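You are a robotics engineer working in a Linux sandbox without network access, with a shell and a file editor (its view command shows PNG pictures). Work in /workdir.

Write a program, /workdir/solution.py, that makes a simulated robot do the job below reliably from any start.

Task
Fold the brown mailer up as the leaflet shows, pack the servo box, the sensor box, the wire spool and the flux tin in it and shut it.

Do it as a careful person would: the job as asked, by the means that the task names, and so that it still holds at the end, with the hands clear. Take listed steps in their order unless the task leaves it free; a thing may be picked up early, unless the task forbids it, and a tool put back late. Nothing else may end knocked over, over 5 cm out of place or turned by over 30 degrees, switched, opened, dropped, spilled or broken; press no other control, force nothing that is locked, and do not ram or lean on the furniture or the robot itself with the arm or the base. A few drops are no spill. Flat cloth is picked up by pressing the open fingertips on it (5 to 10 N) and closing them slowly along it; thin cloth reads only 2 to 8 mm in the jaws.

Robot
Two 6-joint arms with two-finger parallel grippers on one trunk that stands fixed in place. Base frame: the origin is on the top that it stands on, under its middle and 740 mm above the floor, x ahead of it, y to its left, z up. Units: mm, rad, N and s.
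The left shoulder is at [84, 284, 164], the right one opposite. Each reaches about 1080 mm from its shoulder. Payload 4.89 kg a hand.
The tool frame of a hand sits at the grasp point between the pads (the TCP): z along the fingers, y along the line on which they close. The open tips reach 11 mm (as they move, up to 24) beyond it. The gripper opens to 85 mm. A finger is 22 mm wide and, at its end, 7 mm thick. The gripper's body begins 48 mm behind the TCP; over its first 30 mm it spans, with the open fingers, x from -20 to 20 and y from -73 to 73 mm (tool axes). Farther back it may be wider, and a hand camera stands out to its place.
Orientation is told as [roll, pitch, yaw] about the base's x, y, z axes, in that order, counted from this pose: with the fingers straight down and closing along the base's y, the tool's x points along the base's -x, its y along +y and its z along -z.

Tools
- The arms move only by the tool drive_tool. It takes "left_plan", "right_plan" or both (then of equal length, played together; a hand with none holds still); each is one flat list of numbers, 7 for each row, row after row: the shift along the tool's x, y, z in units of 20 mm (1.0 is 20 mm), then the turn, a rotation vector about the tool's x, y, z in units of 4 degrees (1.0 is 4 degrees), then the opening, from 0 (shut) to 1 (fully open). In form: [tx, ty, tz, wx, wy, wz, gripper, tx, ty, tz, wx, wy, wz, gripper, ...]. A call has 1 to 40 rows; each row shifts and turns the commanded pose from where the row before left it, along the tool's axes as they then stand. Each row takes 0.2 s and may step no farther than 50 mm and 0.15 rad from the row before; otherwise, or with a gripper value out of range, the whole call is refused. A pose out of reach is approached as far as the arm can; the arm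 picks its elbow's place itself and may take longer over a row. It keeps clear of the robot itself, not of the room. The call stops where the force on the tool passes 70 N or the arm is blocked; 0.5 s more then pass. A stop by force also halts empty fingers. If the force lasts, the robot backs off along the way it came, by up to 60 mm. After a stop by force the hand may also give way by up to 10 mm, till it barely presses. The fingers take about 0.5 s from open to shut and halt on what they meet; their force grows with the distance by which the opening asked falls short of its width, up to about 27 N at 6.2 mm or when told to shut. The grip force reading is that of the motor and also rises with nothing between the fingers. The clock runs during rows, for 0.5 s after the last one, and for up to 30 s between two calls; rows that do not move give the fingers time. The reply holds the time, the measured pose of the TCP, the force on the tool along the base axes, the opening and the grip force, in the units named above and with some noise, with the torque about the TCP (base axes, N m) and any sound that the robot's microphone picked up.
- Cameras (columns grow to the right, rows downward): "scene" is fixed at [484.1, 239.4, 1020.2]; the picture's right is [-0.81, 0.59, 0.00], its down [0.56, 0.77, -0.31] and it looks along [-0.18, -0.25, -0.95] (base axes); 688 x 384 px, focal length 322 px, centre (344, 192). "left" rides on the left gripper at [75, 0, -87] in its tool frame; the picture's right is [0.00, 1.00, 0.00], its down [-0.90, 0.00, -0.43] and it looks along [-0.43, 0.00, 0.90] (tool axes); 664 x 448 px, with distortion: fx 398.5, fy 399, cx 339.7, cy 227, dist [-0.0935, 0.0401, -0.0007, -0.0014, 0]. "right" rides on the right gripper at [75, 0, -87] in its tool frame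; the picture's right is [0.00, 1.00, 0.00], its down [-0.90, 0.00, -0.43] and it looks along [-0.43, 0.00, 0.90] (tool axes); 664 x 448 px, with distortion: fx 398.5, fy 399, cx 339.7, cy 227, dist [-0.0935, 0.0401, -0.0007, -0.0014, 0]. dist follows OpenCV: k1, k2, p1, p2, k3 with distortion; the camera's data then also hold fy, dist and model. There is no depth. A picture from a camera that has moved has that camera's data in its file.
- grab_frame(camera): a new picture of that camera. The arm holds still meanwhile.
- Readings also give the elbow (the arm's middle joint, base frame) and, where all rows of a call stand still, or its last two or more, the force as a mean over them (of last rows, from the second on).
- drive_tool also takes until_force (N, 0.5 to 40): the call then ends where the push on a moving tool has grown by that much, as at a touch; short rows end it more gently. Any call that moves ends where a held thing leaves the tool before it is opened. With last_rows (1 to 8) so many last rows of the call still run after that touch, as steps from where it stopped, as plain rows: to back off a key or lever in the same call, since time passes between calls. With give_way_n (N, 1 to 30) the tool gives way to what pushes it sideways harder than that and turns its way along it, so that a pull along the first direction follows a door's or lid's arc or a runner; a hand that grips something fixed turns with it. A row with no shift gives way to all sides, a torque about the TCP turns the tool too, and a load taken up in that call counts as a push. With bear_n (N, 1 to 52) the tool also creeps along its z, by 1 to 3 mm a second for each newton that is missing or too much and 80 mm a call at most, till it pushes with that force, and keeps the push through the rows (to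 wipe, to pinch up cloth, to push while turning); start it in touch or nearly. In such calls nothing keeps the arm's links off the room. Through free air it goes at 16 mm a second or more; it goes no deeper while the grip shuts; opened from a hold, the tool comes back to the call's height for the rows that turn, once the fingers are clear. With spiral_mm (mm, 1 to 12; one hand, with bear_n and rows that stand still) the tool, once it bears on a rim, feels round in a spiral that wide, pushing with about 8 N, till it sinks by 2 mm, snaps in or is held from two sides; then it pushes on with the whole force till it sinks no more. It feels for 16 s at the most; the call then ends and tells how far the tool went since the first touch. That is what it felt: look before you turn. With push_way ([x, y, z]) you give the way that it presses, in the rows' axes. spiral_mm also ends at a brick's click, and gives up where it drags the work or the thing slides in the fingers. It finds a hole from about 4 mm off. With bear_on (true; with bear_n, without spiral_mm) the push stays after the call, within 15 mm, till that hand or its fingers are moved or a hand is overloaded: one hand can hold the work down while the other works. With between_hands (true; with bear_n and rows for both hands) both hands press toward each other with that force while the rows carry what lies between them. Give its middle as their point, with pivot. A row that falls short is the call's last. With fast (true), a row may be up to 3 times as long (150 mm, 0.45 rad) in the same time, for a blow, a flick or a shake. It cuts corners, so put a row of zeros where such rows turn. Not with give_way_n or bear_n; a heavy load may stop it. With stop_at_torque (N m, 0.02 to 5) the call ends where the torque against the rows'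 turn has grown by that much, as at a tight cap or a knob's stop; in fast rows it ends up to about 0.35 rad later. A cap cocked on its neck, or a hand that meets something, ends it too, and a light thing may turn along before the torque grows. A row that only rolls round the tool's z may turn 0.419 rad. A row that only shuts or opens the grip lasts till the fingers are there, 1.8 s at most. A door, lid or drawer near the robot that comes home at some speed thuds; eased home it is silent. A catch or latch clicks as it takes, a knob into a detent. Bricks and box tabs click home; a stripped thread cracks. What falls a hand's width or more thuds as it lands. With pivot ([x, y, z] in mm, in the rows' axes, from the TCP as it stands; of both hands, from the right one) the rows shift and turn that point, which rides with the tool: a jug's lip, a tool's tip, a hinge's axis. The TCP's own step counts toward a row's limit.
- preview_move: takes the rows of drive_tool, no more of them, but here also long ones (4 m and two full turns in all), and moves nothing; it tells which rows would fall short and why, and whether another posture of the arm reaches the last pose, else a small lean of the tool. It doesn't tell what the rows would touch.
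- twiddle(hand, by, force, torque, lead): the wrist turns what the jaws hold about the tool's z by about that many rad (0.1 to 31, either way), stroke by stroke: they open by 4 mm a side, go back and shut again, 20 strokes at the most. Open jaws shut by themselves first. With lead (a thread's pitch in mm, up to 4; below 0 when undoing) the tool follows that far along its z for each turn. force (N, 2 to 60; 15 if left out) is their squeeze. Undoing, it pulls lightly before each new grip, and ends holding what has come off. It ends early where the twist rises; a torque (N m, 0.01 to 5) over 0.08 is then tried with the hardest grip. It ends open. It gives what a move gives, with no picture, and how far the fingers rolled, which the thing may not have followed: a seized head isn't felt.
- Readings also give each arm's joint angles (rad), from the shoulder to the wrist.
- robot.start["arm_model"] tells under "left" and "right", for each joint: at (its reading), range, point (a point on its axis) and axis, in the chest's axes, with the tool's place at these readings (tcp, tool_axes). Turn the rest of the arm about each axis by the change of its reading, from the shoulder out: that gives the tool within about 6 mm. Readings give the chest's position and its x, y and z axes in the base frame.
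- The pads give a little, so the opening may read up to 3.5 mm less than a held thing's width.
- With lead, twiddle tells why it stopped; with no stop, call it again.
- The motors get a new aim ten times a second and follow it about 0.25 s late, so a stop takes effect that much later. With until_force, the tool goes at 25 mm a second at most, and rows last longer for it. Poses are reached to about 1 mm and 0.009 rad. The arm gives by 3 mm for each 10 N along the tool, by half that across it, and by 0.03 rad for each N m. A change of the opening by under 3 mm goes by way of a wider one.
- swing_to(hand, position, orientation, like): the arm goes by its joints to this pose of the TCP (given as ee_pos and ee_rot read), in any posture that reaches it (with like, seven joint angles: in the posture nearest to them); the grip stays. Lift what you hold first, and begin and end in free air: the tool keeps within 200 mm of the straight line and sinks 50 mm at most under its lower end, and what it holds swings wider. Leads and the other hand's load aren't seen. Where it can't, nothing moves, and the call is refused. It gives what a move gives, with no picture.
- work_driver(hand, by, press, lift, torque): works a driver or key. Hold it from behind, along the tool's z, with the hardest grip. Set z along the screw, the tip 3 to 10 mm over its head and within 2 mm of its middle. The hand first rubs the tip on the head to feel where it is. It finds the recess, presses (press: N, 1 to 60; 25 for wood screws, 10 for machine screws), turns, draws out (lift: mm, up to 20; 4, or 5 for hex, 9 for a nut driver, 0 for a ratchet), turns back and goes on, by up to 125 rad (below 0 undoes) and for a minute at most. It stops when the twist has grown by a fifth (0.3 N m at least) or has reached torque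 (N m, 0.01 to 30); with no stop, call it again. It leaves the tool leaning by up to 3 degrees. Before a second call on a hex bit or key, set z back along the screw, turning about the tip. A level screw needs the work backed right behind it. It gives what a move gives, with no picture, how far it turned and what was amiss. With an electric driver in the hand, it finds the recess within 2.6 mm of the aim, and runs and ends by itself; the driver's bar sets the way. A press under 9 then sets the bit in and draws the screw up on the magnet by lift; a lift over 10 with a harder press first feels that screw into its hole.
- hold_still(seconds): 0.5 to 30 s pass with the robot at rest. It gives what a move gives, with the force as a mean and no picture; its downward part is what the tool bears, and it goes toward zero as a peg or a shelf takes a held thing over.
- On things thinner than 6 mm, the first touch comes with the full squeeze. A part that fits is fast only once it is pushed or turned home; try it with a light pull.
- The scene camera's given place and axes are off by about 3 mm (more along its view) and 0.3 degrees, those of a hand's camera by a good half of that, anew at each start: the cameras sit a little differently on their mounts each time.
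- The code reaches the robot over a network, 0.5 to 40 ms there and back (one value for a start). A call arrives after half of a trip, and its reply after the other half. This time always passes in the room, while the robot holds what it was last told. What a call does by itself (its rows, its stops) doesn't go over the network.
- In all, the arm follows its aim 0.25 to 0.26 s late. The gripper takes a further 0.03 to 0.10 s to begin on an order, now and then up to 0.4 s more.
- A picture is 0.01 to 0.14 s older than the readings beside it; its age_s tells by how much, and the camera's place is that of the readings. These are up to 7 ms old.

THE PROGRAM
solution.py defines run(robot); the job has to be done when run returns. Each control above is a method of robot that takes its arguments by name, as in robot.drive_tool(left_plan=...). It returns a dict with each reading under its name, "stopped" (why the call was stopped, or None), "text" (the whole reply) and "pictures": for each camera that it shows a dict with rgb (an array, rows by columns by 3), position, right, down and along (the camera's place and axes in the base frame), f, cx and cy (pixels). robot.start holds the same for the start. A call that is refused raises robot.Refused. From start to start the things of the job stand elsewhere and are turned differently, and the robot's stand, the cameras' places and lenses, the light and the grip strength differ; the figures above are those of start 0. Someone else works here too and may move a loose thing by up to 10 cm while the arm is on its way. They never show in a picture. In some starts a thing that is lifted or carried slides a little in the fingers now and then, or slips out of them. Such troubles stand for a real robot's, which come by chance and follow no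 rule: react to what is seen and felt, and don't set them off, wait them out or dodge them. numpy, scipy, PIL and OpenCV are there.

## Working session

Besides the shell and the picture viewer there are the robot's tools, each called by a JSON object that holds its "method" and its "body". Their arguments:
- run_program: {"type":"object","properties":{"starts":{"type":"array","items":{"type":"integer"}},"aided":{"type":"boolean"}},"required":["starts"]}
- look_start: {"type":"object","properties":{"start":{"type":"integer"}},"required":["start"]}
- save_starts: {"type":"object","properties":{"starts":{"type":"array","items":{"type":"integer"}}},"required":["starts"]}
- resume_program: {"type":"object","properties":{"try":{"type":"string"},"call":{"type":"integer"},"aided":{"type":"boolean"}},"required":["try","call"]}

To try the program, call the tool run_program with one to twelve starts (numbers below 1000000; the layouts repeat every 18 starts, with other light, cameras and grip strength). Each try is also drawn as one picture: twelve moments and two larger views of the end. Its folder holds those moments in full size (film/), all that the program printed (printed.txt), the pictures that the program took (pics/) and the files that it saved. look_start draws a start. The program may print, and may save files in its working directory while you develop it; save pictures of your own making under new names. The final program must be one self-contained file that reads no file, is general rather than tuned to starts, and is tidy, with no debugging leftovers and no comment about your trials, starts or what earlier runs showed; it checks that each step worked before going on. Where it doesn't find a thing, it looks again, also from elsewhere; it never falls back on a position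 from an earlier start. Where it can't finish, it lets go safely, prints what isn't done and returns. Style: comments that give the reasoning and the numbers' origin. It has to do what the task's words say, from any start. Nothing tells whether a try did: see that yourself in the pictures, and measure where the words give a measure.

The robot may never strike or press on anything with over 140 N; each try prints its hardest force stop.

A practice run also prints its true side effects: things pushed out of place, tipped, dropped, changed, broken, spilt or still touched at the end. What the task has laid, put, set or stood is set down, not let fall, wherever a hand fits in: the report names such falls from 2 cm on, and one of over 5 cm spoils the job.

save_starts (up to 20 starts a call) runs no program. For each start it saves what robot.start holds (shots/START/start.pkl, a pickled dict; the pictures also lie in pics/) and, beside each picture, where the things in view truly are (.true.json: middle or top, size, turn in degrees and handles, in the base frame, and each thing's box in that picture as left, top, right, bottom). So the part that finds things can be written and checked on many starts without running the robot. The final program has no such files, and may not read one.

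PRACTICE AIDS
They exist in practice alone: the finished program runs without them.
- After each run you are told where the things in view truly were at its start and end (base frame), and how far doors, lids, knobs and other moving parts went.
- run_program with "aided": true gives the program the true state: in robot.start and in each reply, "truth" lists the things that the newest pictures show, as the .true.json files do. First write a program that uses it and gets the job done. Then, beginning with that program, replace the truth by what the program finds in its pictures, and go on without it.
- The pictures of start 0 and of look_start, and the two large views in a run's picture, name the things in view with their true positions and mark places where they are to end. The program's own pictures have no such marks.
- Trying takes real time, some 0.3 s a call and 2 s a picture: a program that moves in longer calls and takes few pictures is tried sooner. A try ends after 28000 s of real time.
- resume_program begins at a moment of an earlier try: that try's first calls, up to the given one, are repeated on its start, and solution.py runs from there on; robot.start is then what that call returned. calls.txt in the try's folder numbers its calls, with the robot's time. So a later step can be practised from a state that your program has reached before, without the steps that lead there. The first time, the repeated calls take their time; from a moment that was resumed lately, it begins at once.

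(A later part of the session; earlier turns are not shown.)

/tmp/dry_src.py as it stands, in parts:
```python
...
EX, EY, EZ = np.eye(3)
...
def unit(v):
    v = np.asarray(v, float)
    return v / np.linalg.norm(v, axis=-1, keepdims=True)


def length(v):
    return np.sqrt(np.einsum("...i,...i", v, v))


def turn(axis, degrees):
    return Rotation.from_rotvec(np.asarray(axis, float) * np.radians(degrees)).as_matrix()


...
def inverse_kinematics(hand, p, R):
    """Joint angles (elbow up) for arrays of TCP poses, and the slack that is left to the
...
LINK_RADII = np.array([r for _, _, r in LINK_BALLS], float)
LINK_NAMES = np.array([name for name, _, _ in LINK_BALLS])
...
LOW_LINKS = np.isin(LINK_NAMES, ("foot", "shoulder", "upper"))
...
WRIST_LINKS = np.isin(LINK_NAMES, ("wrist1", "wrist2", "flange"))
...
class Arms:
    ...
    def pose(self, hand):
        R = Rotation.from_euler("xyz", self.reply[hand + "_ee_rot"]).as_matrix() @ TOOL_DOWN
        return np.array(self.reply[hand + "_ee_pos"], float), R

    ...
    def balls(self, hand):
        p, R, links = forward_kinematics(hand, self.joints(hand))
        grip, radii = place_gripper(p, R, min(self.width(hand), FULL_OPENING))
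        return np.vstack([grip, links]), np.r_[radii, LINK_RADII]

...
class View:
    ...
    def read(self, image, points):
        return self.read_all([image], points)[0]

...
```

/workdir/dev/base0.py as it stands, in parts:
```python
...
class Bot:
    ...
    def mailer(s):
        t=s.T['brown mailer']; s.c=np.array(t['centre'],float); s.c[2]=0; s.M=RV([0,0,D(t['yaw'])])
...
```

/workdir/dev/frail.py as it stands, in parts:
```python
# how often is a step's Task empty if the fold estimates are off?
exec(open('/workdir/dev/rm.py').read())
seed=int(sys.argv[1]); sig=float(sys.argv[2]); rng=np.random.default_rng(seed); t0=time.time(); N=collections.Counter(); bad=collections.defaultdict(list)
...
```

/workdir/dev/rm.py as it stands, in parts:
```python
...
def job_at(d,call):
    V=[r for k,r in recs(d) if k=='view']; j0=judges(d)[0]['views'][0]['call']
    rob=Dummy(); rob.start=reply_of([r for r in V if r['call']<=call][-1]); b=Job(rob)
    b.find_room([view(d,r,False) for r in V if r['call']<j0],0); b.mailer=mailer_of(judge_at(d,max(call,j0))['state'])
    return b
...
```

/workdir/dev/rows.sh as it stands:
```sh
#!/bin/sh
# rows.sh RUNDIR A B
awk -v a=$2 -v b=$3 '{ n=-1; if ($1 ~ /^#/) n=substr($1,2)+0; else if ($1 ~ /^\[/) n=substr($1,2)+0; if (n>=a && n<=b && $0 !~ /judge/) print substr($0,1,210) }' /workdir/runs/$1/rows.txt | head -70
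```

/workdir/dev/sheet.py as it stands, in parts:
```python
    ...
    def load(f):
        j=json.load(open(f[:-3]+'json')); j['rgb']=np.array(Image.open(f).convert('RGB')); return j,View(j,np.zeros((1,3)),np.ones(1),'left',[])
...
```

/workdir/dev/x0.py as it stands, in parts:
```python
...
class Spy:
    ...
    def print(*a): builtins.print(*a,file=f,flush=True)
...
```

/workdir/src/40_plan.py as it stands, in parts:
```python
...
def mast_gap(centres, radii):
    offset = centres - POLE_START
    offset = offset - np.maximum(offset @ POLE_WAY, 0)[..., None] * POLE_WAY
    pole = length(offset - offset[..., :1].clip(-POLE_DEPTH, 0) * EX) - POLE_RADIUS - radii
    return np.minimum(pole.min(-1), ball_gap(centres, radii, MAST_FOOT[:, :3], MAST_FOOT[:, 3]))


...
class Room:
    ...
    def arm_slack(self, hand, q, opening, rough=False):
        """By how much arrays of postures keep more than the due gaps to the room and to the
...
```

```bash
cd /workdir && for r in "180 187" "216 222" "281 289"; do dev/rows.sh 062_start139 $r | cut -c1-200; echo; done; dev/rows.sh 062_start121 308 316 | cut -c1-200; cat dev/rm.py; sed -n 80,140p dev/h.py
```

```text
 #180 l t403 [131.3  28.6  32.4] F [ 0.4 -0.7 -1.3] w0.0 back=70 be+=86 H [-0.3 -0.5  4.3] [0.3 0.7] 0   
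 #181 l t404 [176.1  28.7  84.9] F [-0.   0.5  0. ] w0.0  H [-0.   0.1  3.6] [0.3 0.7] 0   
 #182 l t407 [119.4  51.8 326.7] F [-0.2  0.4  0.4] w0.0  H [ 2.  -0.8  5.8] [0.3 0.7] 0   
[183 t407]     look err [ 1.2  0.  -0.3] back=70(+1) be+=87(+2) 
[183 t407]   slide right clamp [ -62.8 -177.1   -5.3] [ 245.2 -121.1  309.7] 13
 #184 l t411 [278.2 232.5 349.8] F [-0.   0.4  0. ] w0.0  H [-1.3  0.1  4.7] [-1.2 -0. ] 0   
 #185 r t413 [  17.8 -108.7   50.9] F [0.2 0.  0.2] w3.0  H [ 0.9 -0.  -0.4] [ 52.9 -52.2] 0   
[185 t413] (the right arm fell short)
 #186 r t415 [-36.5 -58.1  50.8] F [-0.  0.  0.] w26.0 front=87 H [-0.6  0.   0.5] [-1.2 -1.8] 0   
 #187 r t416 [-39.7 -57.3  66.9] F [ 0.7 -0.   0. ] w26.0  H [-0.3  0.2 -0.6] [-1.2 -1.8] 0   

 #216 l t480 [132.3 -19.6  33.2] F [0.9 0.4 0.1] w0.0 fe+=91 H [-0.4  0.3 -0.3] [-0.5  0.4] -1   
 #217 l t482 [177.7 -19.   86.8] F [0.3 0.2 0.2] w0.0  H [ 0.5  0.2 -0.2] [-0.3  1.3] -1   
 #218 l t485 [107.7  81.8 297.4] F [-0.1  0.3  0.2] w0.0  H [ 0.5  0.3 -0.5] [-0.3  1.3] -1   
[219 t485]     look err [ 0.  -0.6  0.4] front=90(-0) fe+=92(+2) 
[219 t485]   slide right clamp [ -42.9 -206.6    9.4] [-238.9   73.4   54.4] 14
 #220 r t488 [-83.4 -81.9  50.3] F [0.2 0.1 1.3] w2.6  H [-0.   1.  -1.4] [-72.2  -0.6] 39   
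[220 t488] (the right arm fell short)
 #221 r t490 [-61.7 -57.4  50.3] F [-0.1  0.   0.1] w25.6 front=87 H [ 0.3 -0.3  0.4] [-1.8 -1.3] -0   
 #222 r t491 [-68.4 -56.3  62. ] F [0.8 1.1 0.9] w25.6  H [0.6 0.  0.5] [-1.8 -1.3] -0   

 #281 r t624 [-59.2 -57.3 147. ] F [ 0.1 -0.5 -0.2] w25.8  H [0.2 1.1 0.3] [0.1 0.5] 0   
[282 t624]     glance m0.98 s0.00 moved [ 0.1 -2.7 -0.4] err [-0.2 -3.2 -0.6] be-=86(+4) 
 #284 r t625 [-38.5 -55.7  67.4] F [-0.8 -0.4  0. ] w25.8  H [-0.9 -0.2  0.1] [0.1 3.2] 1   
 #285 r t627 [-34.6 -55.6  51.7] F [-0.  -0.2  0.1] w25.8  H [0.5 0.7 1. ] [0.1 3.2] 1   
 #286 r t628 [-34.6 -55.5  51.8] F [-0.2  0.3  0.7] w2.6 front=90 H [-0.  -0.6  0.6] [1.1 1.2] -0   
 #287 r t632 [101.6 -78.5  53.3] F [-0.3  1.  -0.2] w2.6 front=89 H [-1.3  0.4  0. ] [149.8 -32.1] -14 1  
[287 t632] (the right arm fell short)
 #288 r t633 [-34.2 -56.4  53.3] F [ 0.1 -0.1  0.1] w26.0 front=87 H [-1.2 -0.2  0.5] [0.8 0.6] 0   
 #289 r t634 [-38.4 -55.5  65.5] F [-0.3  0.8 -0.4] w26.0  H [0.2 0.6 0.6] [0.8 0.6] 0   

 #308 l t673 [ 96.7   0.4 130.9] F [1.3 0.2 1.4] w0.0 be+=89 o+=89 t+=7 i+=6 H [-0.6  0.1 -0.5] [-0.1  0. ] -0   
 #309 l t676 [ 96.7   0.5 130.9] F [ 0.6 -0.2  0.1] w0.0 be+=89 o+=89 t+=6 H [-0.9  0.3  0.8] [-0.1  0. ] -0   
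 #310 l t679 [185.7   0.2 103.4] F [ 0.7 -0.6 -0.3] w0.0 o+=47 t+=1 i+=1 H [-0.5  1.3  0.2] [-0.1  0. ] -0   
 #311 l t680 [185.8   0.4 172.3] F [ 1.  -0.4 -0.1] w0.0  H [0.  0.5 0.3] [-0.1  0. ] -0   
 #312 l t686 [ 78.4 -14.  252.7] F [ 0.2 -0.3 -0.2] w0.0  H [-0.  -0.3  0.8] [-0.1  0. ] -0   
[313 t686]     look err [-0.6 -1.1  0.3] o+=49(+0) 
[313 t686]   slide right clamp [-234.9  -16.5   95.3] [ 269.1 -156.5  305.3] 25
 #314 r t691 [-305.2  -66.1   51.9] F [-0.2 -1.  -0.4] w9.5  H [-0.7  0.9  0.3] [-215.4  -76.4] -7   
[314 t691] (the right arm fell short)
 #315 r t693 [-88.5   0.7  51.9] F [ 0.2 -0.3 -0.1] w36.3 t-=92 H [-0.2 -0.3  0.1] [1.8 2.4] 0   
 #316 r t694 [-88.6   0.7  67. ] F [0.6 0.3 0. ] w36.3  H [0.6 0.2 0.1] [1.8 2.4] 0   
# rebuild the room and arm state of a run from its saved pictures
exec(open('/workdir/dev/rp.py').read())
class Dummy: pass
def q_from_balls(hand,balls):
    n=len(gripper_balls(85.)[1])+len(LINK_RADII); b=balls[:n] if hand=='left' else balls[n:]
    g=b[:-len(LINK_RADII)].astype(float); w=float(length(g[0]-g[1])-6); c=gripper_balls(round(w,1))[0]
    R=Rotation.align_vectors(g-g.mean(0),c-c.mean(0))[0].as_matrix(); p=g.mean(0)-R@c.mean(0)
    return p,R,inverse_kinematics(hand,p,R)[0],w
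def reply_of(r):
    l={'time':0,'text':'','stopped':None}
    for h in HANDS:
        p,R,q,w=q_from_balls(h,r['balls'])
        l.update({h+'_ee_pos':p,h+'_ee_rot':Rotation.from_matrix(R@TOOL_DOWN).as_euler('xyz'),h+'_gripper_width':w,h+'_joint angles':np.insert(q,2,0),h+'_force':np.zeros(3)})
    return l
def job_at(d,call):
    V=[r for k,r in recs(d) if k=='view']; j0=judges(d)[0]['views'][0]['call']
    rob=Dummy(); rob.start=reply_of([r for r in V if r['call']<=call][-1]); b=Job(rob)
    b.find_room([view(d,r,False) for r in V if r['call']<j0],0); b.mailer=mailer_of(judge_at(d,max(call,j0))['state'])
    return b
sys.path.insert(0,'/workdir/dev'); import fake,types
def make_drivable(b):
    f=fake.Fake.__new__(fake.Fake); f.S=types.SimpleNamespace(**globals()); f.l=b.arms.reply; b.arms.robot=f
def set_things(b,d,call):
    T={t['name']:t for k,r in recs(d) if k=='view' and r['call']<=call for t in r['truth']}
    for t in b.things: t.place=np.r_[T[t.name]['centre'][:2],T[t.name]['yaw']]
    def borne_out(views,fit,match): last_match[0]='m%.2f s%.2f'%(fit.match,stray_share(views,fit.state)); return old_borne(views,fit,match)
    @wrap_method(Lookout,'find_room')
    def _(old,b,views,margin):
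        r=old(b,views,margin); T=spy.T; ax=lambda s:np.degrees(np.arctan2(s.axes[1,0],s.axes[0,0]))
        tr=lambda key:[(np.array(t['centre'][:2]),t['yaw']) for n,t in T.items() if key in n and 'centre' in t][:1]
        print('    room',r,'table',b.room.table.origin[:2],'%.0f'%ax(b.room.table),'leaflet',(b.leaflet.origin+96*heading(ax(b.leaflet)+90))[:2],'%.0f'%ax(b.leaflet),tr('leaflet'),'board',b.board.origin[:2],'%.0f'%ax(b.board),tr('board'),'blank',b.mailer.place); return r
    @wrap_method(Lookout,'calibrate')
    def _(old,b):
        old(b); print('    mounts',*[np.round(b.mounts[h]*[1,1,1,10,10,10],1) for h in HANDS]); compare(b,'calibrated')
    @wrap_method(Lookout,'note_things')
    def _(old,b,view,things=None,enough=SEEN):
        found=old(b,view,things,enough); out=[]
        for t in things or b.things:
            T=spy.T.get(t.name)
            if t in found: out.append('%s %s'%(t.name[:4],'%s/%s'%(t.place,t.foot) if not T else np.r_[t.place[:2]-T['centre'][:2],0 if t.round else wrap(t.place[2]-T['yaw'],180),t.foot+t.height/2-T['centre'][2]]))
            elif things: out.append(t.name[:4]+' MISSED')
            if things and T and t.foot==CARD: out.append('in box at %s %.0f'%(true_mailer(b).from_base(np.array(T['centre'])),wrap(T['yaw']-b.mailer.yaw,180)))
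        print('    things',view.rec['call'],view.camera,*out); return found
    @wrap_method(Thing,'slide_in')
    def _(old,t,view,p,R):
        r=old(t,view,p,R); T=spy.T.get(t.name); print('    slide_in',r,T and (np.array(T['centre'])-p)@R); return r
    @wrap_method(Lookout,'might_be')
    def _(old,b,a): n=spy.n; r=old(b,a); print('    might_be',r,'calls',spy.n-n); return r
    @wrap_method(Worker,'slide')
    def _(old,b,h,g,c): print('  slide',h,'clamp' if g.clamps else 'drag',c[0],c[-1],len(c)); old(b,h,g,c)
    @wrap_method(Worker,'bring_out')
    def _(old,b,t,ag): was=t.place; old(b,t,ag); print('  brought out',was,t.place,b.grasp[1:])
    @wrap_method(Worker,'prepare')
    def _(old,b,task):
        h,m=old(b,task); o=b.holding and b.holding[1]
        print('  prepared',h,m.p[2],m.R[2][:,2]*100,'hold',o and (o.p[3],o.R[3][:,2]*100),'cpu %.0f real %.0f mem %d'%(time.process_time(),time.time()-t0,resource.getrusage(0).ru_maxrss/1e3)); return h,m
    @wrap_method(Job,'stand_clear')
    def _(old,b):
        old(b); spy.grab_frame(camera='scene'); print('FINAL',' '.join('%s=%d'%(SHORT[k],spy.T['brown mailer '+n]['now']) for k,n in TN.items() if 'brown mailer '+n in spy.T))
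    try: (RUN or _run)(spy)
    except Enough: print('ENOUGH')
    except Exception: print('CRASH',traceback.format_exc())
    print('END cpu %.0f real %.0f'%(time.process_time(),time.time()-t0),os.getpid(),os.cpu_count())
    pickle.dump(recs,open('recs.pkl','wb'))
```

View /workdir/runs/062_start139/film.png

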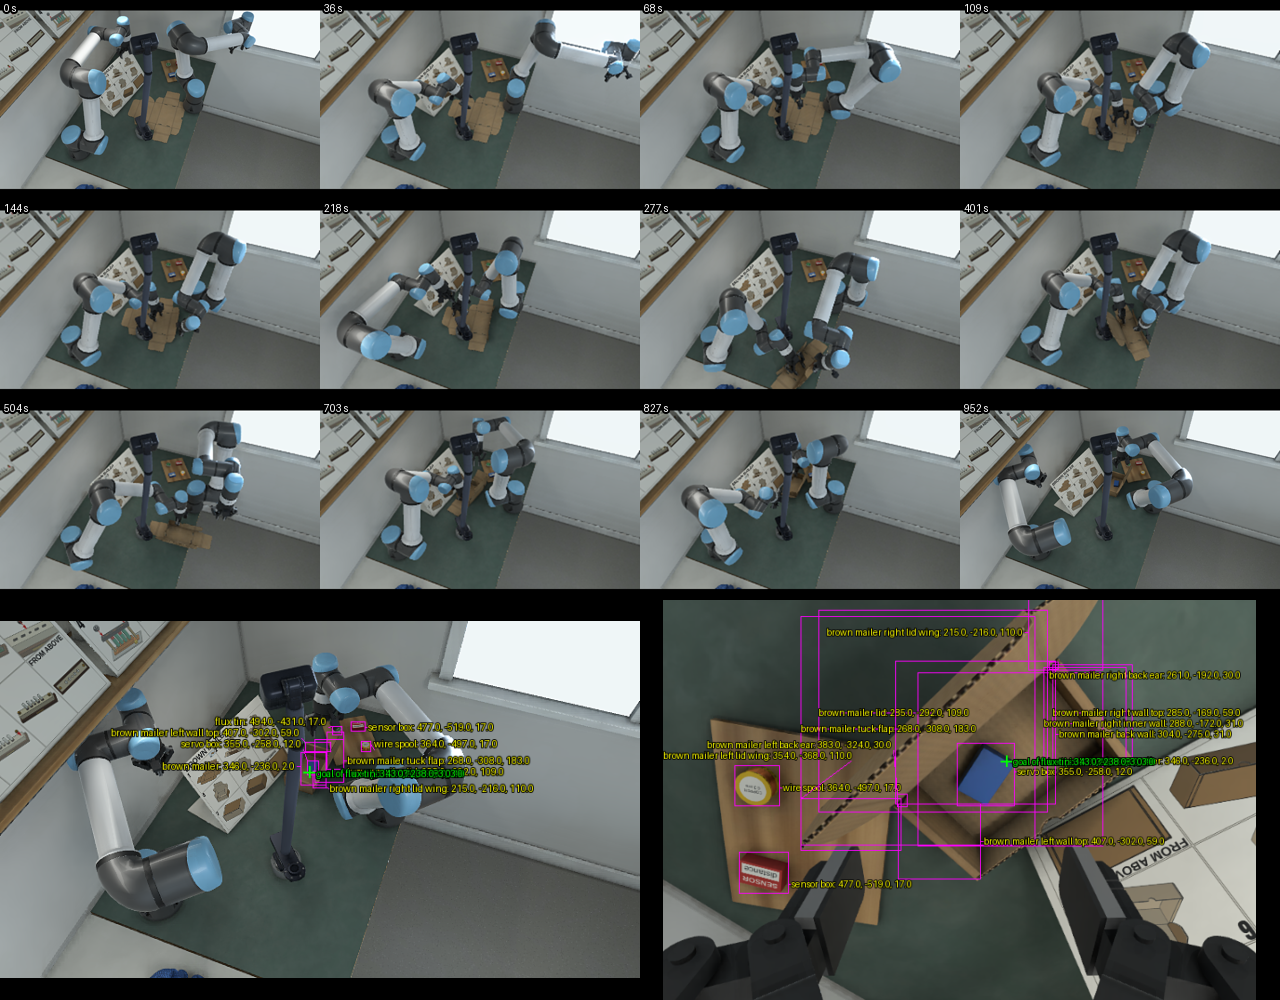

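```bash
cd /workdir && cat > /tmp/a.py <<'E'
exec(open('/workdir/dev/rm.py').read())
np.set_printoptions(precision=2,suppress=True,linewidth=200)
def report(b,hand,p,R,w,other):
    q,reach=inverse_kinematics(hand,p,R); s,balls,radii=b.room.arm_slack(hand,q,w)
    n=len(radii)-len(LINK_RADII); names=['grip%d'%i for i in range(n)]+list(LINK_NAMES)
    print(' q',q,'slack %.1f'%s,'p',p)
    mg=[mast_gap(balls[i:i+1],radii[i:i+1]) for i in range(len(radii))]; i=np.argmin(mg); print('  mast',names[i],round(mg[i]),balls[i])
    ob,orr=other; G=length(balls[:,None]-ob)-radii[:,None]-orr; i,j=np.unravel_index(G.argmin(),G.shape); print('  other',names[i],names[j],round(G.min()))
    far=np.r_[np.ones(n,bool),WRIST_LINKS]; low=np.r_[np.zeros(n,bool),LOW_LINKS]
    G=length(balls[:,None]-balls)-radii[:,None]-radii; G[~far]=999; G[:,~low]=999; i,j=np.unravel_index(G.argmin(),G.shape); print('  self',names[i],names[j],round(G.min()))
    print('  top',(balls[:,2]+radii).max().round(), balls[(balls[:,2]+radii).argmax()])
def arm(b,hand,p,R,w=0.): 
    q=inverse_kinematics(hand,p,R)[0]; return b.room.arm_slack(hand,q,w)[1:]
for d,call,pm,dyaw,later in (('062_start139',183,[17.8,-108.7,50.9],0,192),('062_start139',219,[-83.4,-81.9,50.3],39,None),('062_start139',282,[101.6,-78.5,53.3],-14,None),('062_start121',313,[-305.2,-66.1,51.9],-7,None)):
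    d='runs/'+d; b=job_at(d,call); print(d,call,b.mailer.place)
    p=b.mailer.origin+b.mailer.axes@np.array(pm); R=turn(EZ,dyaw)@b.arms.pose('right')[1]
    report(b,'right',p,R,3.,b.arms.balls('left'))
    print(json.load(open(sorted(glob.glob(d+'/pics/*scene*.json'))[0])))
E
head -30 dev/rp.py; python3 /tmp/a.py
```

```text
import os; os.environ['OMP_NUM_THREADS']=os.environ['OPENBLAS_NUM_THREADS']='1'
import glob,pickle,json,sys,time
for _f in sorted(glob.glob('/workdir/src/*.py')): exec(compile(open(_f).read(),_f,'exec'))
np.set_printoptions(precision=1,suppress=True,linewidth=220)
SHORT={k:(k if isinstance(k,str) else ''.join(w[0] for w in k[0].split())+'+-'[k[1]<0]) for k in PANELS}
@functools.lru_cache(20)
def recs(d):
    R=pickle.load(open('/workdir/runs/%s/recs.pkl'%d,'rb')); fs=sorted((f[:-4] for f in glob.glob('/workdir/runs/%s/pics/*.png'%d) if '/000_' not in f),key=lambda f:int(f.split('/')[-1].split('_')[0]))
    V=[r for k,r in R if k=='view' and r['call']]
    for r,f in zip(V,fs): assert f.endswith(r['camera']),(f,r['call']); r['file']=f
    return R
def pic(d,r):
    f=r.get('file','/workdir/runs/%s/pics/000_%s'%(d,r['camera']))
    p=json.load(open(f+'.json')); p['rgb']=cv2.imread(f+'.png')[...,::-1]; return p
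@functools.lru_cache(20)
def all_casts(d):
    f='/workdir/runs/%s/casts.pkl'%d
    if not os.path.exists(f):
        out=[]
        for k,r in recs(d):
            if k=='view':
                c=[]; View(pic(d,r),r['balls'].astype(float),r['radii'].astype(float),r['camera'],c); out+=[(r['call'],r['camera'],x) for x in c]
        pickle.dump(out,open(f,'wb'))
    return pickle.load(open(f,'rb'))
def view(d,r,mask=True):
    p=pic(d,r); v=View(p,r['balls'].astype(float),r['radii'].astype(float),r['camera'],[c for n,cam,c in all_casts(d) if n<r['call'] and cam==r['camera']]).corrected(r['mount']); rgb=np.ascontiguousarray(p['rgb'])
    if 'dist' in p: rgb=cv2.undistort(rgb,np.array([[v.focal[0],0,v.centre[0]],[0,v.focal[1],v.centre[1]],[0,0,1]]),np.array(p['dist'],float))
    v.rgb=rgb; v.rec=r
    if mask and r['leaflet'] is not None: v=v.without(r['leaflet']).without(r['board'])
    return vTraceback (most recent call last):
  File "/tmp/a.py", line 15, in <module>
    d='runs/'+d; b=job_at(d,call); print(d,call,b.mailer.place)
                   ~~~~~~^^^^^^^^
  File "<string>", line 16, in job_at
  File "<string>", line 8, in recs
FileNotFoundError: [Errno 2] No such file or directory: '/workdir/runs/runs/062_start139/recs.pkl'
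```

```bash
cd /workdir && cat src/65_places.py; grep -c "fell short" runs/05[0-8]*/log.txt runs/06*/log.txt | grep -v ":0"; ls runs | grep -c "^05[0-8]"
```

```text
# ---------------------------------------------------------------------------- choosing a place
GRID = np.array([28.0, 28.0, 15.0])  # steps in x, y and yaw
SWEEP = np.array([1.0, 1.0, 2.0])  # mm that count for one of each
WIDE_BERTH = 16.0  # mm more than the due gap that a sliding mailer keeps where it can


def roominess(room, place):
    """A merit for keeping the mailer away from the table's edges, and from the mast and the arms' feet,
    where little can be done with it."""
    feet = np.hypot(place[0] - ARM_BASE[0], abs(place[1]) + ARM_BASE[1])
    return np.minimum([feet - 310, length(place[:2]) - 250, 2 * (room.on_table(place * [1, 1, 0]) - 150)], 0).sum() / 35


class Places:
    """The places on a grid round the present one to which the mailer can be slid over the table."""

    def __init__(self, room, mailer, grips, holding=None):
        # Fingertips that only press on the card can shift it a little way, and cannot turn it.
        turns, grid = (range(24), GRID) if grips[0].clamps else ([0], GRID / 2)
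        cells = np.array(list(itertools.product(range(-19, 20), range(-19, 20), turns)))
        places = mailer.place + cells * grid
        self.room, self.outline, rims = room, rim_points(mailer.folds, 12), rim_points(mailer.folds)
        # From a tight spot the mailer may be taken anywhere that is no tighter.
        least = min(0, room.card_slack(mailer.origin + rims @ mailer.axes.T)) - 0.01
        free = room.on_table(places * [1, 1, 0]) >= min(75, room.on_table(mailer.origin))
        for some in (rims[::12], rims):
            chunks = np.array_split(places[free], free.sum() * len(some) // 20000 + 1)
            berth = np.concatenate([room.card_slack(placed(chunk, some)[0]) for chunk in chunks])
            free[free] = berth >= least
        cells, self.places, narrow = cells[free], places[free], ramp(berth[berth >= least], WIDE_BERTH, 0)
        index = np.full((41, 41, 24), -1)
        index[tuple(cells.T)] = np.arange(len(cells))
        self.start = index[0, 0, 0]
        steps = np.array([step for step in itertools.product((-1, 0, 1), repeat=3) if step > (0, 0, 0)])
        neighbours = index[tuple(((cells[:, None] + steps) % index.shape).T)].T
        first, step = np.nonzero(neighbours >= 0)
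        second, legs = neighbours[first, step], length(steps * grid * SWEEP)[step]
        legs = legs * (1 + narrow[first] + narrow[second])
        self.costs, self.ways = np.full(len(cells), np.inf), {}
        for hand, grip in itertools.product(HANDS, grips):
            if holding != (hand, grip) and self._slack(hand, grip, mailer.place[None], slice(None), False)[0].min() < 0:
                continue
            slack, q = self._slack(hand, grip, self.places, [1], True)
            slack = slack.min(1)
            slack[self.start] = max(slack[self.start], 1)
            good = (np.minimum(slack[first], slack[second]) > 0) & (np.abs(q[first, 0] - q[second, 0]).max(1) < 1)
            weights = legs * (1 - comfort(np.maximum(slack[second], 1)))
            graph = csr_matrix((weights[good], (first[good], second[good])), (len(cells),) * 2)
            costs = dijkstra(graph, False, self.start) + 100 * grip.cost + (0 if holding == (hand, grip) else 250)
            self.ways.update({i: (hand, grip, graph) for i in np.flatnonzero(costs < self.costs)})
            self.costs = np.minimum(self.costs, costs)

    def _slack(self, hand, grip, places, keys, rough):
        p, axes = placed(places, grip.p[keys])
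        slack, q = self.room.pose_slack(hand, p, axes[:, None] @ grip.R[keys], grip.opening, rough)[:2]
        if not grip.clamps:  # a press on card that overhangs the table would tip the mailer off
            slack = np.minimum(slack, self.room.on_table(placed(places, grip.p[3:] + TIP[2] * grip.R[3, :, 2])[0]) - 45)
        return slack, q

    def best(self, merit_at, good_enough, tries=150):
        """The (merit, hand, grip, chain of places) that leads to a place of high merit, or None.
        Places are sampled, near ones first, and later more and more around the best so far."""
        rng, best, untried = np.random.default_rng(0), None, np.isfinite(self.costs)
        for attempt in range(4 * tries):
            if not untried.any() or (best and (best[0] > good_enough or attempt > tries)):
                break
            weights = untried / (self.costs + 100) ** 2
            if best and attempt % 2:
                offsets = self.places - self.places[best[1]]
                offsets[:, 2] = wrap(offsets[:, 2])
                weights = untried / (length(offsets * SWEEP) + 20) ** 6
            i = rng.choice(len(weights), p=weights / weights.sum())
            untried[i] = False
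            merit = merit_at(self.places[i]) - self.costs[i] / 500
            if np.isfinite(merit) and (best is None or merit > best[0]):
                best = merit, i
        if best is None:
            return None
        hand, grip, graph = self.ways[best[1]]
        return best[0], hand, grip, self._chain(graph, best[1])

    def _chain(self, graph, goal):
        """Between two places a rim may cut a corner. Such legs are made dear, till the cheapest chain has no new ones."""
        checked = set()
        for _ in range(60):
            before, chain = dijkstra(graph, False, self.start, return_predecessors=True)[1], [goal]
            while chain[0] != self.start:
                chain.insert(0, before[chain[0]])
            legs = {leg if graph[leg] else leg[::-1] for leg in zip(chain, chain[1:])} - checked
            for a, b in legs:
                way = self.places[b] - self.places[a]
                passed = placed(self.places[a] + np.linspace(0, [*way[:2], wrap(way[2])], 7), self.outline)[0]
                graph[a, b] += max(WIDE_BERTH - self.room.card_slack(passed).min(), 0) ** 2
            if not legs:
                break
            checked |= legs
        return self.places[chain]
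runs/051_start69/log.txt:2
runs/052_start68/log.txt:1
runs/052_start70/log.txt:4
runs/055_start82/log.txt:1
runs/055_start86/log.txt:1
runs/057_start100/log.txt:2
runs/057_start89/log.txt:2
runs/057_start92/log.txt:1
runs/057_start98/log.txt:1
runs/062_start121/log.txt:1
runs/062_start139/log.txt:4
45
```

```bash
cd /workdir && sed -i "s#d='runs/'+d; ##; s#glob.glob(d+#glob.glob('runs/'+d+#" /tmp/a.py && python3 /tmp/a.py
```

```text
062_start139 183 [ -62.85 -177.09   -5.31]
 q [ 1.84 -0.62  2.77  2.06  1.81  1.94] slack -1.1 p [ -55.17 -286.97   50.9 ]
  mast grip19 187 [ -66.56 -232.58  113.32]
  other wrist1 grip31 96
  self wrist2 shoulder 17
  top 590.0 [ -12.08 -695.21  510.17]
{'position': [-786.7, 242.1, 1486.6], 'right': [-0.4232, -0.9061, 0.0], 'down': [-0.7292, 0.3405, -0.5936], 'along': [0.5378, -0.2512, -0.8048], 'f': 527.5, 'cx': 344.0, 'cy': 192.0, 'age_s': 0.048}
062_start139 219 [ -42.89 -206.6     9.4 ]
 q [ 2.48 -0.31  2.77  2.43  2.1  -1.5 ] slack -9.1 p [-111.79 -301.02   50.3 ]
  mast grip31 241 [ -96.78 -283.67  170.04]
  other wrist1 grip0 176
  self wrist2 shoulder 9
  top 649.0 [  73.7  -611.32  568.94]
{'position': [-786.7, 242.1, 1486.6], 'right': [-0.4232, -0.9061, 0.0], 'down': [-0.7292, 0.3405, -0.5936], 'along': [0.5378, -0.2512, -0.8048], 'f': 527.5, 'cx': 344.0, 'cy': 192.0, 'age_s': 0.048}
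062_start139 282 [-140.11 -195.54    2.85]
 q [ 1.69 -0.62  2.77  2.07  1.81 -1.24] slack 0.4 p [ -34.73 -268.9    53.3 ]
  mast grip18 169 [ -40.37 -213.56  115.67]
  other flange grip1 221
  self wrist2 shoulder 18
  top 590.0 [ -50.7  -682.65  509.73]
{'position': [-786.7, 242.1, 1486.6], 'right': [-0.4232, -0.9061, 0.0], 'down': [-0.7292, 0.3405, -0.5936], 'along': [0.5378, -0.2512, -0.8048], 'f': 527.5, 'cx': 344.0, 'cy': 192.0, 'age_s': 0.048}
062_start121 313 [-234.87  -16.53   95.27]
 q [ 2.03 -0.61  2.77  2.17  1.57 -1.09] slack -3.2 p [-141.01 -314.37   51.9 ]
  mast grip18 228 [-139.24 -261.43  116.54]
  other wrist2 grip19 313
  self wrist2 shoulder 15
  top 593.0 [  38.99 -700.44  512.82]
{'position': [-683.6, 495.8, 846.6], 'right': [-0.6583, -0.7527, 0.0], 'down': [-0.409, 0.3577, -0.8395], 'along': [0.6319, -0.5527, -0.5433], 'f': 527.5, 'cx': 344.0, 'cy': 192.0, 'age_s': 0.061}
```

```bash
cd /workdir && cat >> /tmp/a.py <<'E'
print('-----')
d='062_start139'; b=job_at(d,425); R0=b.arms.pose('right')[1]; print(R0[:,2], b.arms.pose('left')[0])
a,c=[b.mailer.origin+b.mailer.axes@np.array(x) for x in ([-217.2,-106.8,109.4],[-209.7,-118.5,71.7])]; print(a,c,unit(c-a))
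for dy in range(-180,180,15):
    R=turn(EZ,dy)@R0
    if unit((c-a)[:2])@unit(R[:2,2])>0.97: print(dy); report(b,'right',c,R,51.,b.arms.balls('left'))
E
python3 /tmp/a.py | sed -n '/-----/,$p'; cat src/58_things.py; cat dev/fake.py
```

```text
-----
[-0.26  0.04 -0.97] [ 330.24 -211.29  383.04]
[ 573.17 -324.87  109.4 ] [ 576.71 -311.43   71.7 ] [ 0.09  0.33 -0.94]
-105
 q [-0.17  0.24  2.12  2.42  1.32  1.81] slack 65.4 p [ 576.71 -311.43   71.7 ]
  mast shoulder 178 [  84.65 -277.21  164.  ]
  other elbow grip31 34
  self wrist2 upper 215
  top 657.0 [ 182.5  -297.12  577.11]
-90
 q [-0.17  0.25  2.07  2.32  1.31  1.54] slack 70.5 p [ 576.71 -311.43   71.7 ]
  mast shoulder 178 [  85.15 -277.3   164.  ]
  other elbow grip31 29
  self wrist2 upper 223
  top 655.0 [ 189.85 -298.77  575.35]

# ---------------------------------------------------------------------------- the things to pack
def ring(radius, z, count=20):
    return np.array([radius * heading(angle) + z * EZ for angle in np.arange(count) * 360 / count])


def frame(half_x, half_y, z):
    corners = np.array(rectangle(-half_x, half_x, -half_y, half_y))
    points = np.linspace(corners, np.roll(corners, -1, 0), 12)[1:-1].reshape(-1, 2)
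    return np.column_stack([points, np.full(len(points), z)])


class Thing:
    """A small box or a round thing, known by its colour: a hue and a least saturation in the plane of a
    View's two ratios. Its marks are rings of points that have to show that colour, or must not."""

    def __init__(self, name, size, hue, saturation, spot, rings=()):
        self.name, self.size, self.hue, self.saturation, self.spot = name, np.array(size, float), hue, saturation, spot
        self.round, self.width, self.height = bool(rings), size[0], size[2]
        self.place, self.foot, self.packed, self.missed_at = None, BOARD_TOP, False, np.full(2, np.inf)
        marks = ([(ring(radius, self.height), sign) for radius, sign in rings]
                 or [(frame(*(self.size[:2] / 2 - 1.5 * sign), self.height), sign) for sign in SIDES])
        self.marks = np.vstack([points for points, _ in marks])
        self.signs = np.concatenate([np.full(len(points), sign) for points, sign in marks])
        nearest_side = (np.abs(self.marks[:, :2]) - self.size[:2] / 2).argmax(1)
        self.outward = np.sign(self.marks) * np.eye(3)[nearest_side] * (not self.round)

    def slab(self):
        outline = ring(self.width / 2, 0, 12)[:, :2] if self.round else centred(self.size)
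        return Slab([*self.place[:2], self.foot + self.height / 2], turn(EZ, self.place[2]), outline, self.height / 2)

    def grips(self, leans=(0,)):
        """Ways to grip this thing, as (the camera's heading from the thing's own, lean toward it, width).
        Only an upright grip over a box's length is of use in the mailer."""
        sides = [(camera, self.width) for camera in (range(0, 360, 20) if self.round else (90, -90))]
        sides += [(camera, self.size[1]) for camera in (0, 180) if any(leans) and not self.round]
        return [(camera, lean, width) for camera, width in sides for lean in leans]

    def gripped(self, camera, lean, width):
        """The tool's pose for a grip. Leaning pads reach past the middle, so that their lowest corners are there."""
        side = self.place[2] + camera
        R = tool_axes(side, lean, side)
        tips = np.r_[self.place[:2], self.foot + GRIP_HEIGHT + TIP[0] * abs(R[2, 0])]
        tips = tips - 0.7 * TIP[0] * np.sign(lean) * heading(side)
        return tips - tip_reach(width) * R[:, 2], R

    def colour(self, view, pixel):
        """Where a view has this thing's colour, with the white label of a box filled in; a pixel is so many mm."""
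        a, b = view.ratios[..., 0], view.ratios[..., 1]
        off_hue = np.abs(wrap(np.degrees(np.arctan2(b, a)) - self.hue[0]))
        image = ramp(off_hue, 1.3 * self.hue[1], self.hue[1]) * ramp(np.hypot(a, b), 0.8 * self.saturation, 1.2 * self.saturation)
        image = (image * view.free).astype(np.float32)
        return image if self.round else cv2.morphologyEx(image, cv2.MORPH_CLOSE, np.ones((int(9 / pixel) * 2 + 1,) * 2))

    def scores(self, view, image, feet, axes):
        """For arrays of poses: the share of the coloured marks that show the colour, less that of the others.
        Where a side of a box faces the camera, the colour ends at its lower edge."""
        points, outward = feet[:, None] + self.marks @ np.swapaxes(axes, 1, 2), self.outward @ np.swapaxes(axes, 1, 2)
        points = points - (_dot(outward, view.eye - points) > 0)[..., None] * self.height * axes[:, None, :, 2]
        values, free = view.read_all([image, view.free], points)
        shares = [(values * free)[..., side].sum(-1) / np.maximum(free[..., side].sum(-1), 0.8 * side.sum())
                  for side in (self.signs > 0, self.signs < 0)]
        return shares[0] - shares[1]

    def sought(self, view, support):
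        """The best (score, place, foot) in a view. support gives the height of what lies under a point, or None off the table."""
        def on_plane(pixel, z):
            ray = (pixel - view.centre) / view.focal @ view.axes[:2] + view.axes[2]
            return view.eye + ray * (z - view.eye[2]) / min(ray[2], -0.05)

        pixel = length(on_plane(view.centre, self.height) - view.eye) / view.focal[0]
        image, best = self.colour(view, pixel), (0.0, None, None)
        _, _, sizes, middles = cv2.connectedComponentsWithStats((image > 0.5).astype(np.uint8))
        blobs = [i for i in np.argsort(-sizes[:, 4]) if i and sizes[i, 4] * pixel ** 2 > 80]
        for middle in middles[blobs[:5]]:
            foot = support(on_plane(middle, self.height + CARD))
            if foot is None:
                continue
            start = on_plane(middle, foot + self.height * (1 if self.round else 0.6))[:2]
            best = max(best, (*self._sharpened(view, image, pixel, start, foot), foot), key=lambda found: found[0])
        return best

    def _sharpened(self, view, image, pixel, start, foot):
        """The best (score, place) near a point, first in a much blurred image and then in a sharper one."""
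        def score_of(places):
            return self.scores(view, soft, places * [1, 1, 0] + foot * EZ, placed(places, EZ[None])[1])

        starts = [np.r_[start, yaw] for yaw in ([0] if self.round else range(0, 180, 45))]
        for blur in (3.0, 0.8):
            soft, steps = cv2.GaussianBlur(image, (0, 0), max(blur / pixel, 0.5)), blur * np.array([1, 1, 0 if self.round else 3])
            place, score = max((climb(score_of, start, steps, 2) for start in starts), key=lambda found: found[1])
            starts = [place]
        return score, place

    def slide_in(self, view, p, R):
        """How far this thing lies off the middle of the fingers that hold it, along the tool's x."""
        image, slides = self.colour(view, 0.3), np.arange(-14, 14.1, 0.5)
        feet = p + (tip_reach(self.width) + GRIP_HEIGHT) * R[:, 2] + np.outer(slides, R[:, 0])
        scores = self.scores(view, cv2.GaussianBlur(image, (0, 0), 3), feet, R[None, :, [1, 0, 2]] * [1, 1, -1])
        return slides[np.argmax(scores - 0.005 * np.abs(slides))]


def things_to_pack():
    """The boxes lie side by side in the middle of the floor and go in first, for the fingers need
    the room at their ends; the round things then stand there, and are held from front and back."""
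    return [Thing("servo box", (52, 36, 18), (58, 32), 0.22, (0, -19)),
            Thing("sensor box", (50, 34, 17), (180, 24), 0.42, (0, 24)),
            Thing("wire spool", (38, 38, 18), (-99, 13), 0.55, (-51, 1), [(11.5, -1), (16.3, 1), (21, -1)]),
            Thing("flux tin", (39, 39, 17), (-42, 17), 0.33, (51, 1), [(15.2, 1), (18.2, -1)])]
# kinematic stand-in for the robot: rows are followed exactly, no forces
import pickle,json,numpy as np
class Fake:
    class Refused(Exception): pass
    def __init__(s,S,start):
        s.S=S; s.start=pickle.load(open(f'/workdir/shots/{start}/start.pkl','rb')); T=[]
        for c in ('scene','left','right'): T+=json.load(open(f'/workdir/shots/{start}/pics/000_{c}.true.json'))['things']
        s.start['truth']=T; s.l=dict(s.start); s.t=0
    def drive_tool(s,**k):
        S=s.S; l=dict(s.l)
        for h in ('left','right'):
            if h+'_plan' not in k: continue
            p=np.array(l[h+'_ee_pos'],float); R=S.Rotation.from_euler('xyz',l[h+'_ee_rot']).as_matrix()@S.TOOL_DOWN
            rows=np.reshape(k[h+'_plan'],(-1,7)); assert len(rows)<=40
            for r in rows:
                assert np.linalg.norm(r[:3])*20<=50 and np.radians(np.linalg.norm(r[3:6])*4)<=.15
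                p=p+R@r[:3]*20; R=R@S.Rotation.from_rotvec(np.radians(r[3:6]*4)).as_matrix()
            l[h+'_ee_pos']=p; l[h+'_ee_rot']=S.Rotation.from_matrix(R@S.TOOL_DOWN).as_euler('xyz'); l[h+'_gripper_width']=rows[-1,6]*85
            l[h+'_joint angles']=np.insert(S.inverse_kinematics(h,p,R)[0],2,0)
        l['time']+=len(rows)*.2+.5; s.l=l; return l
    def grab_frame(s,camera): return s.start
```

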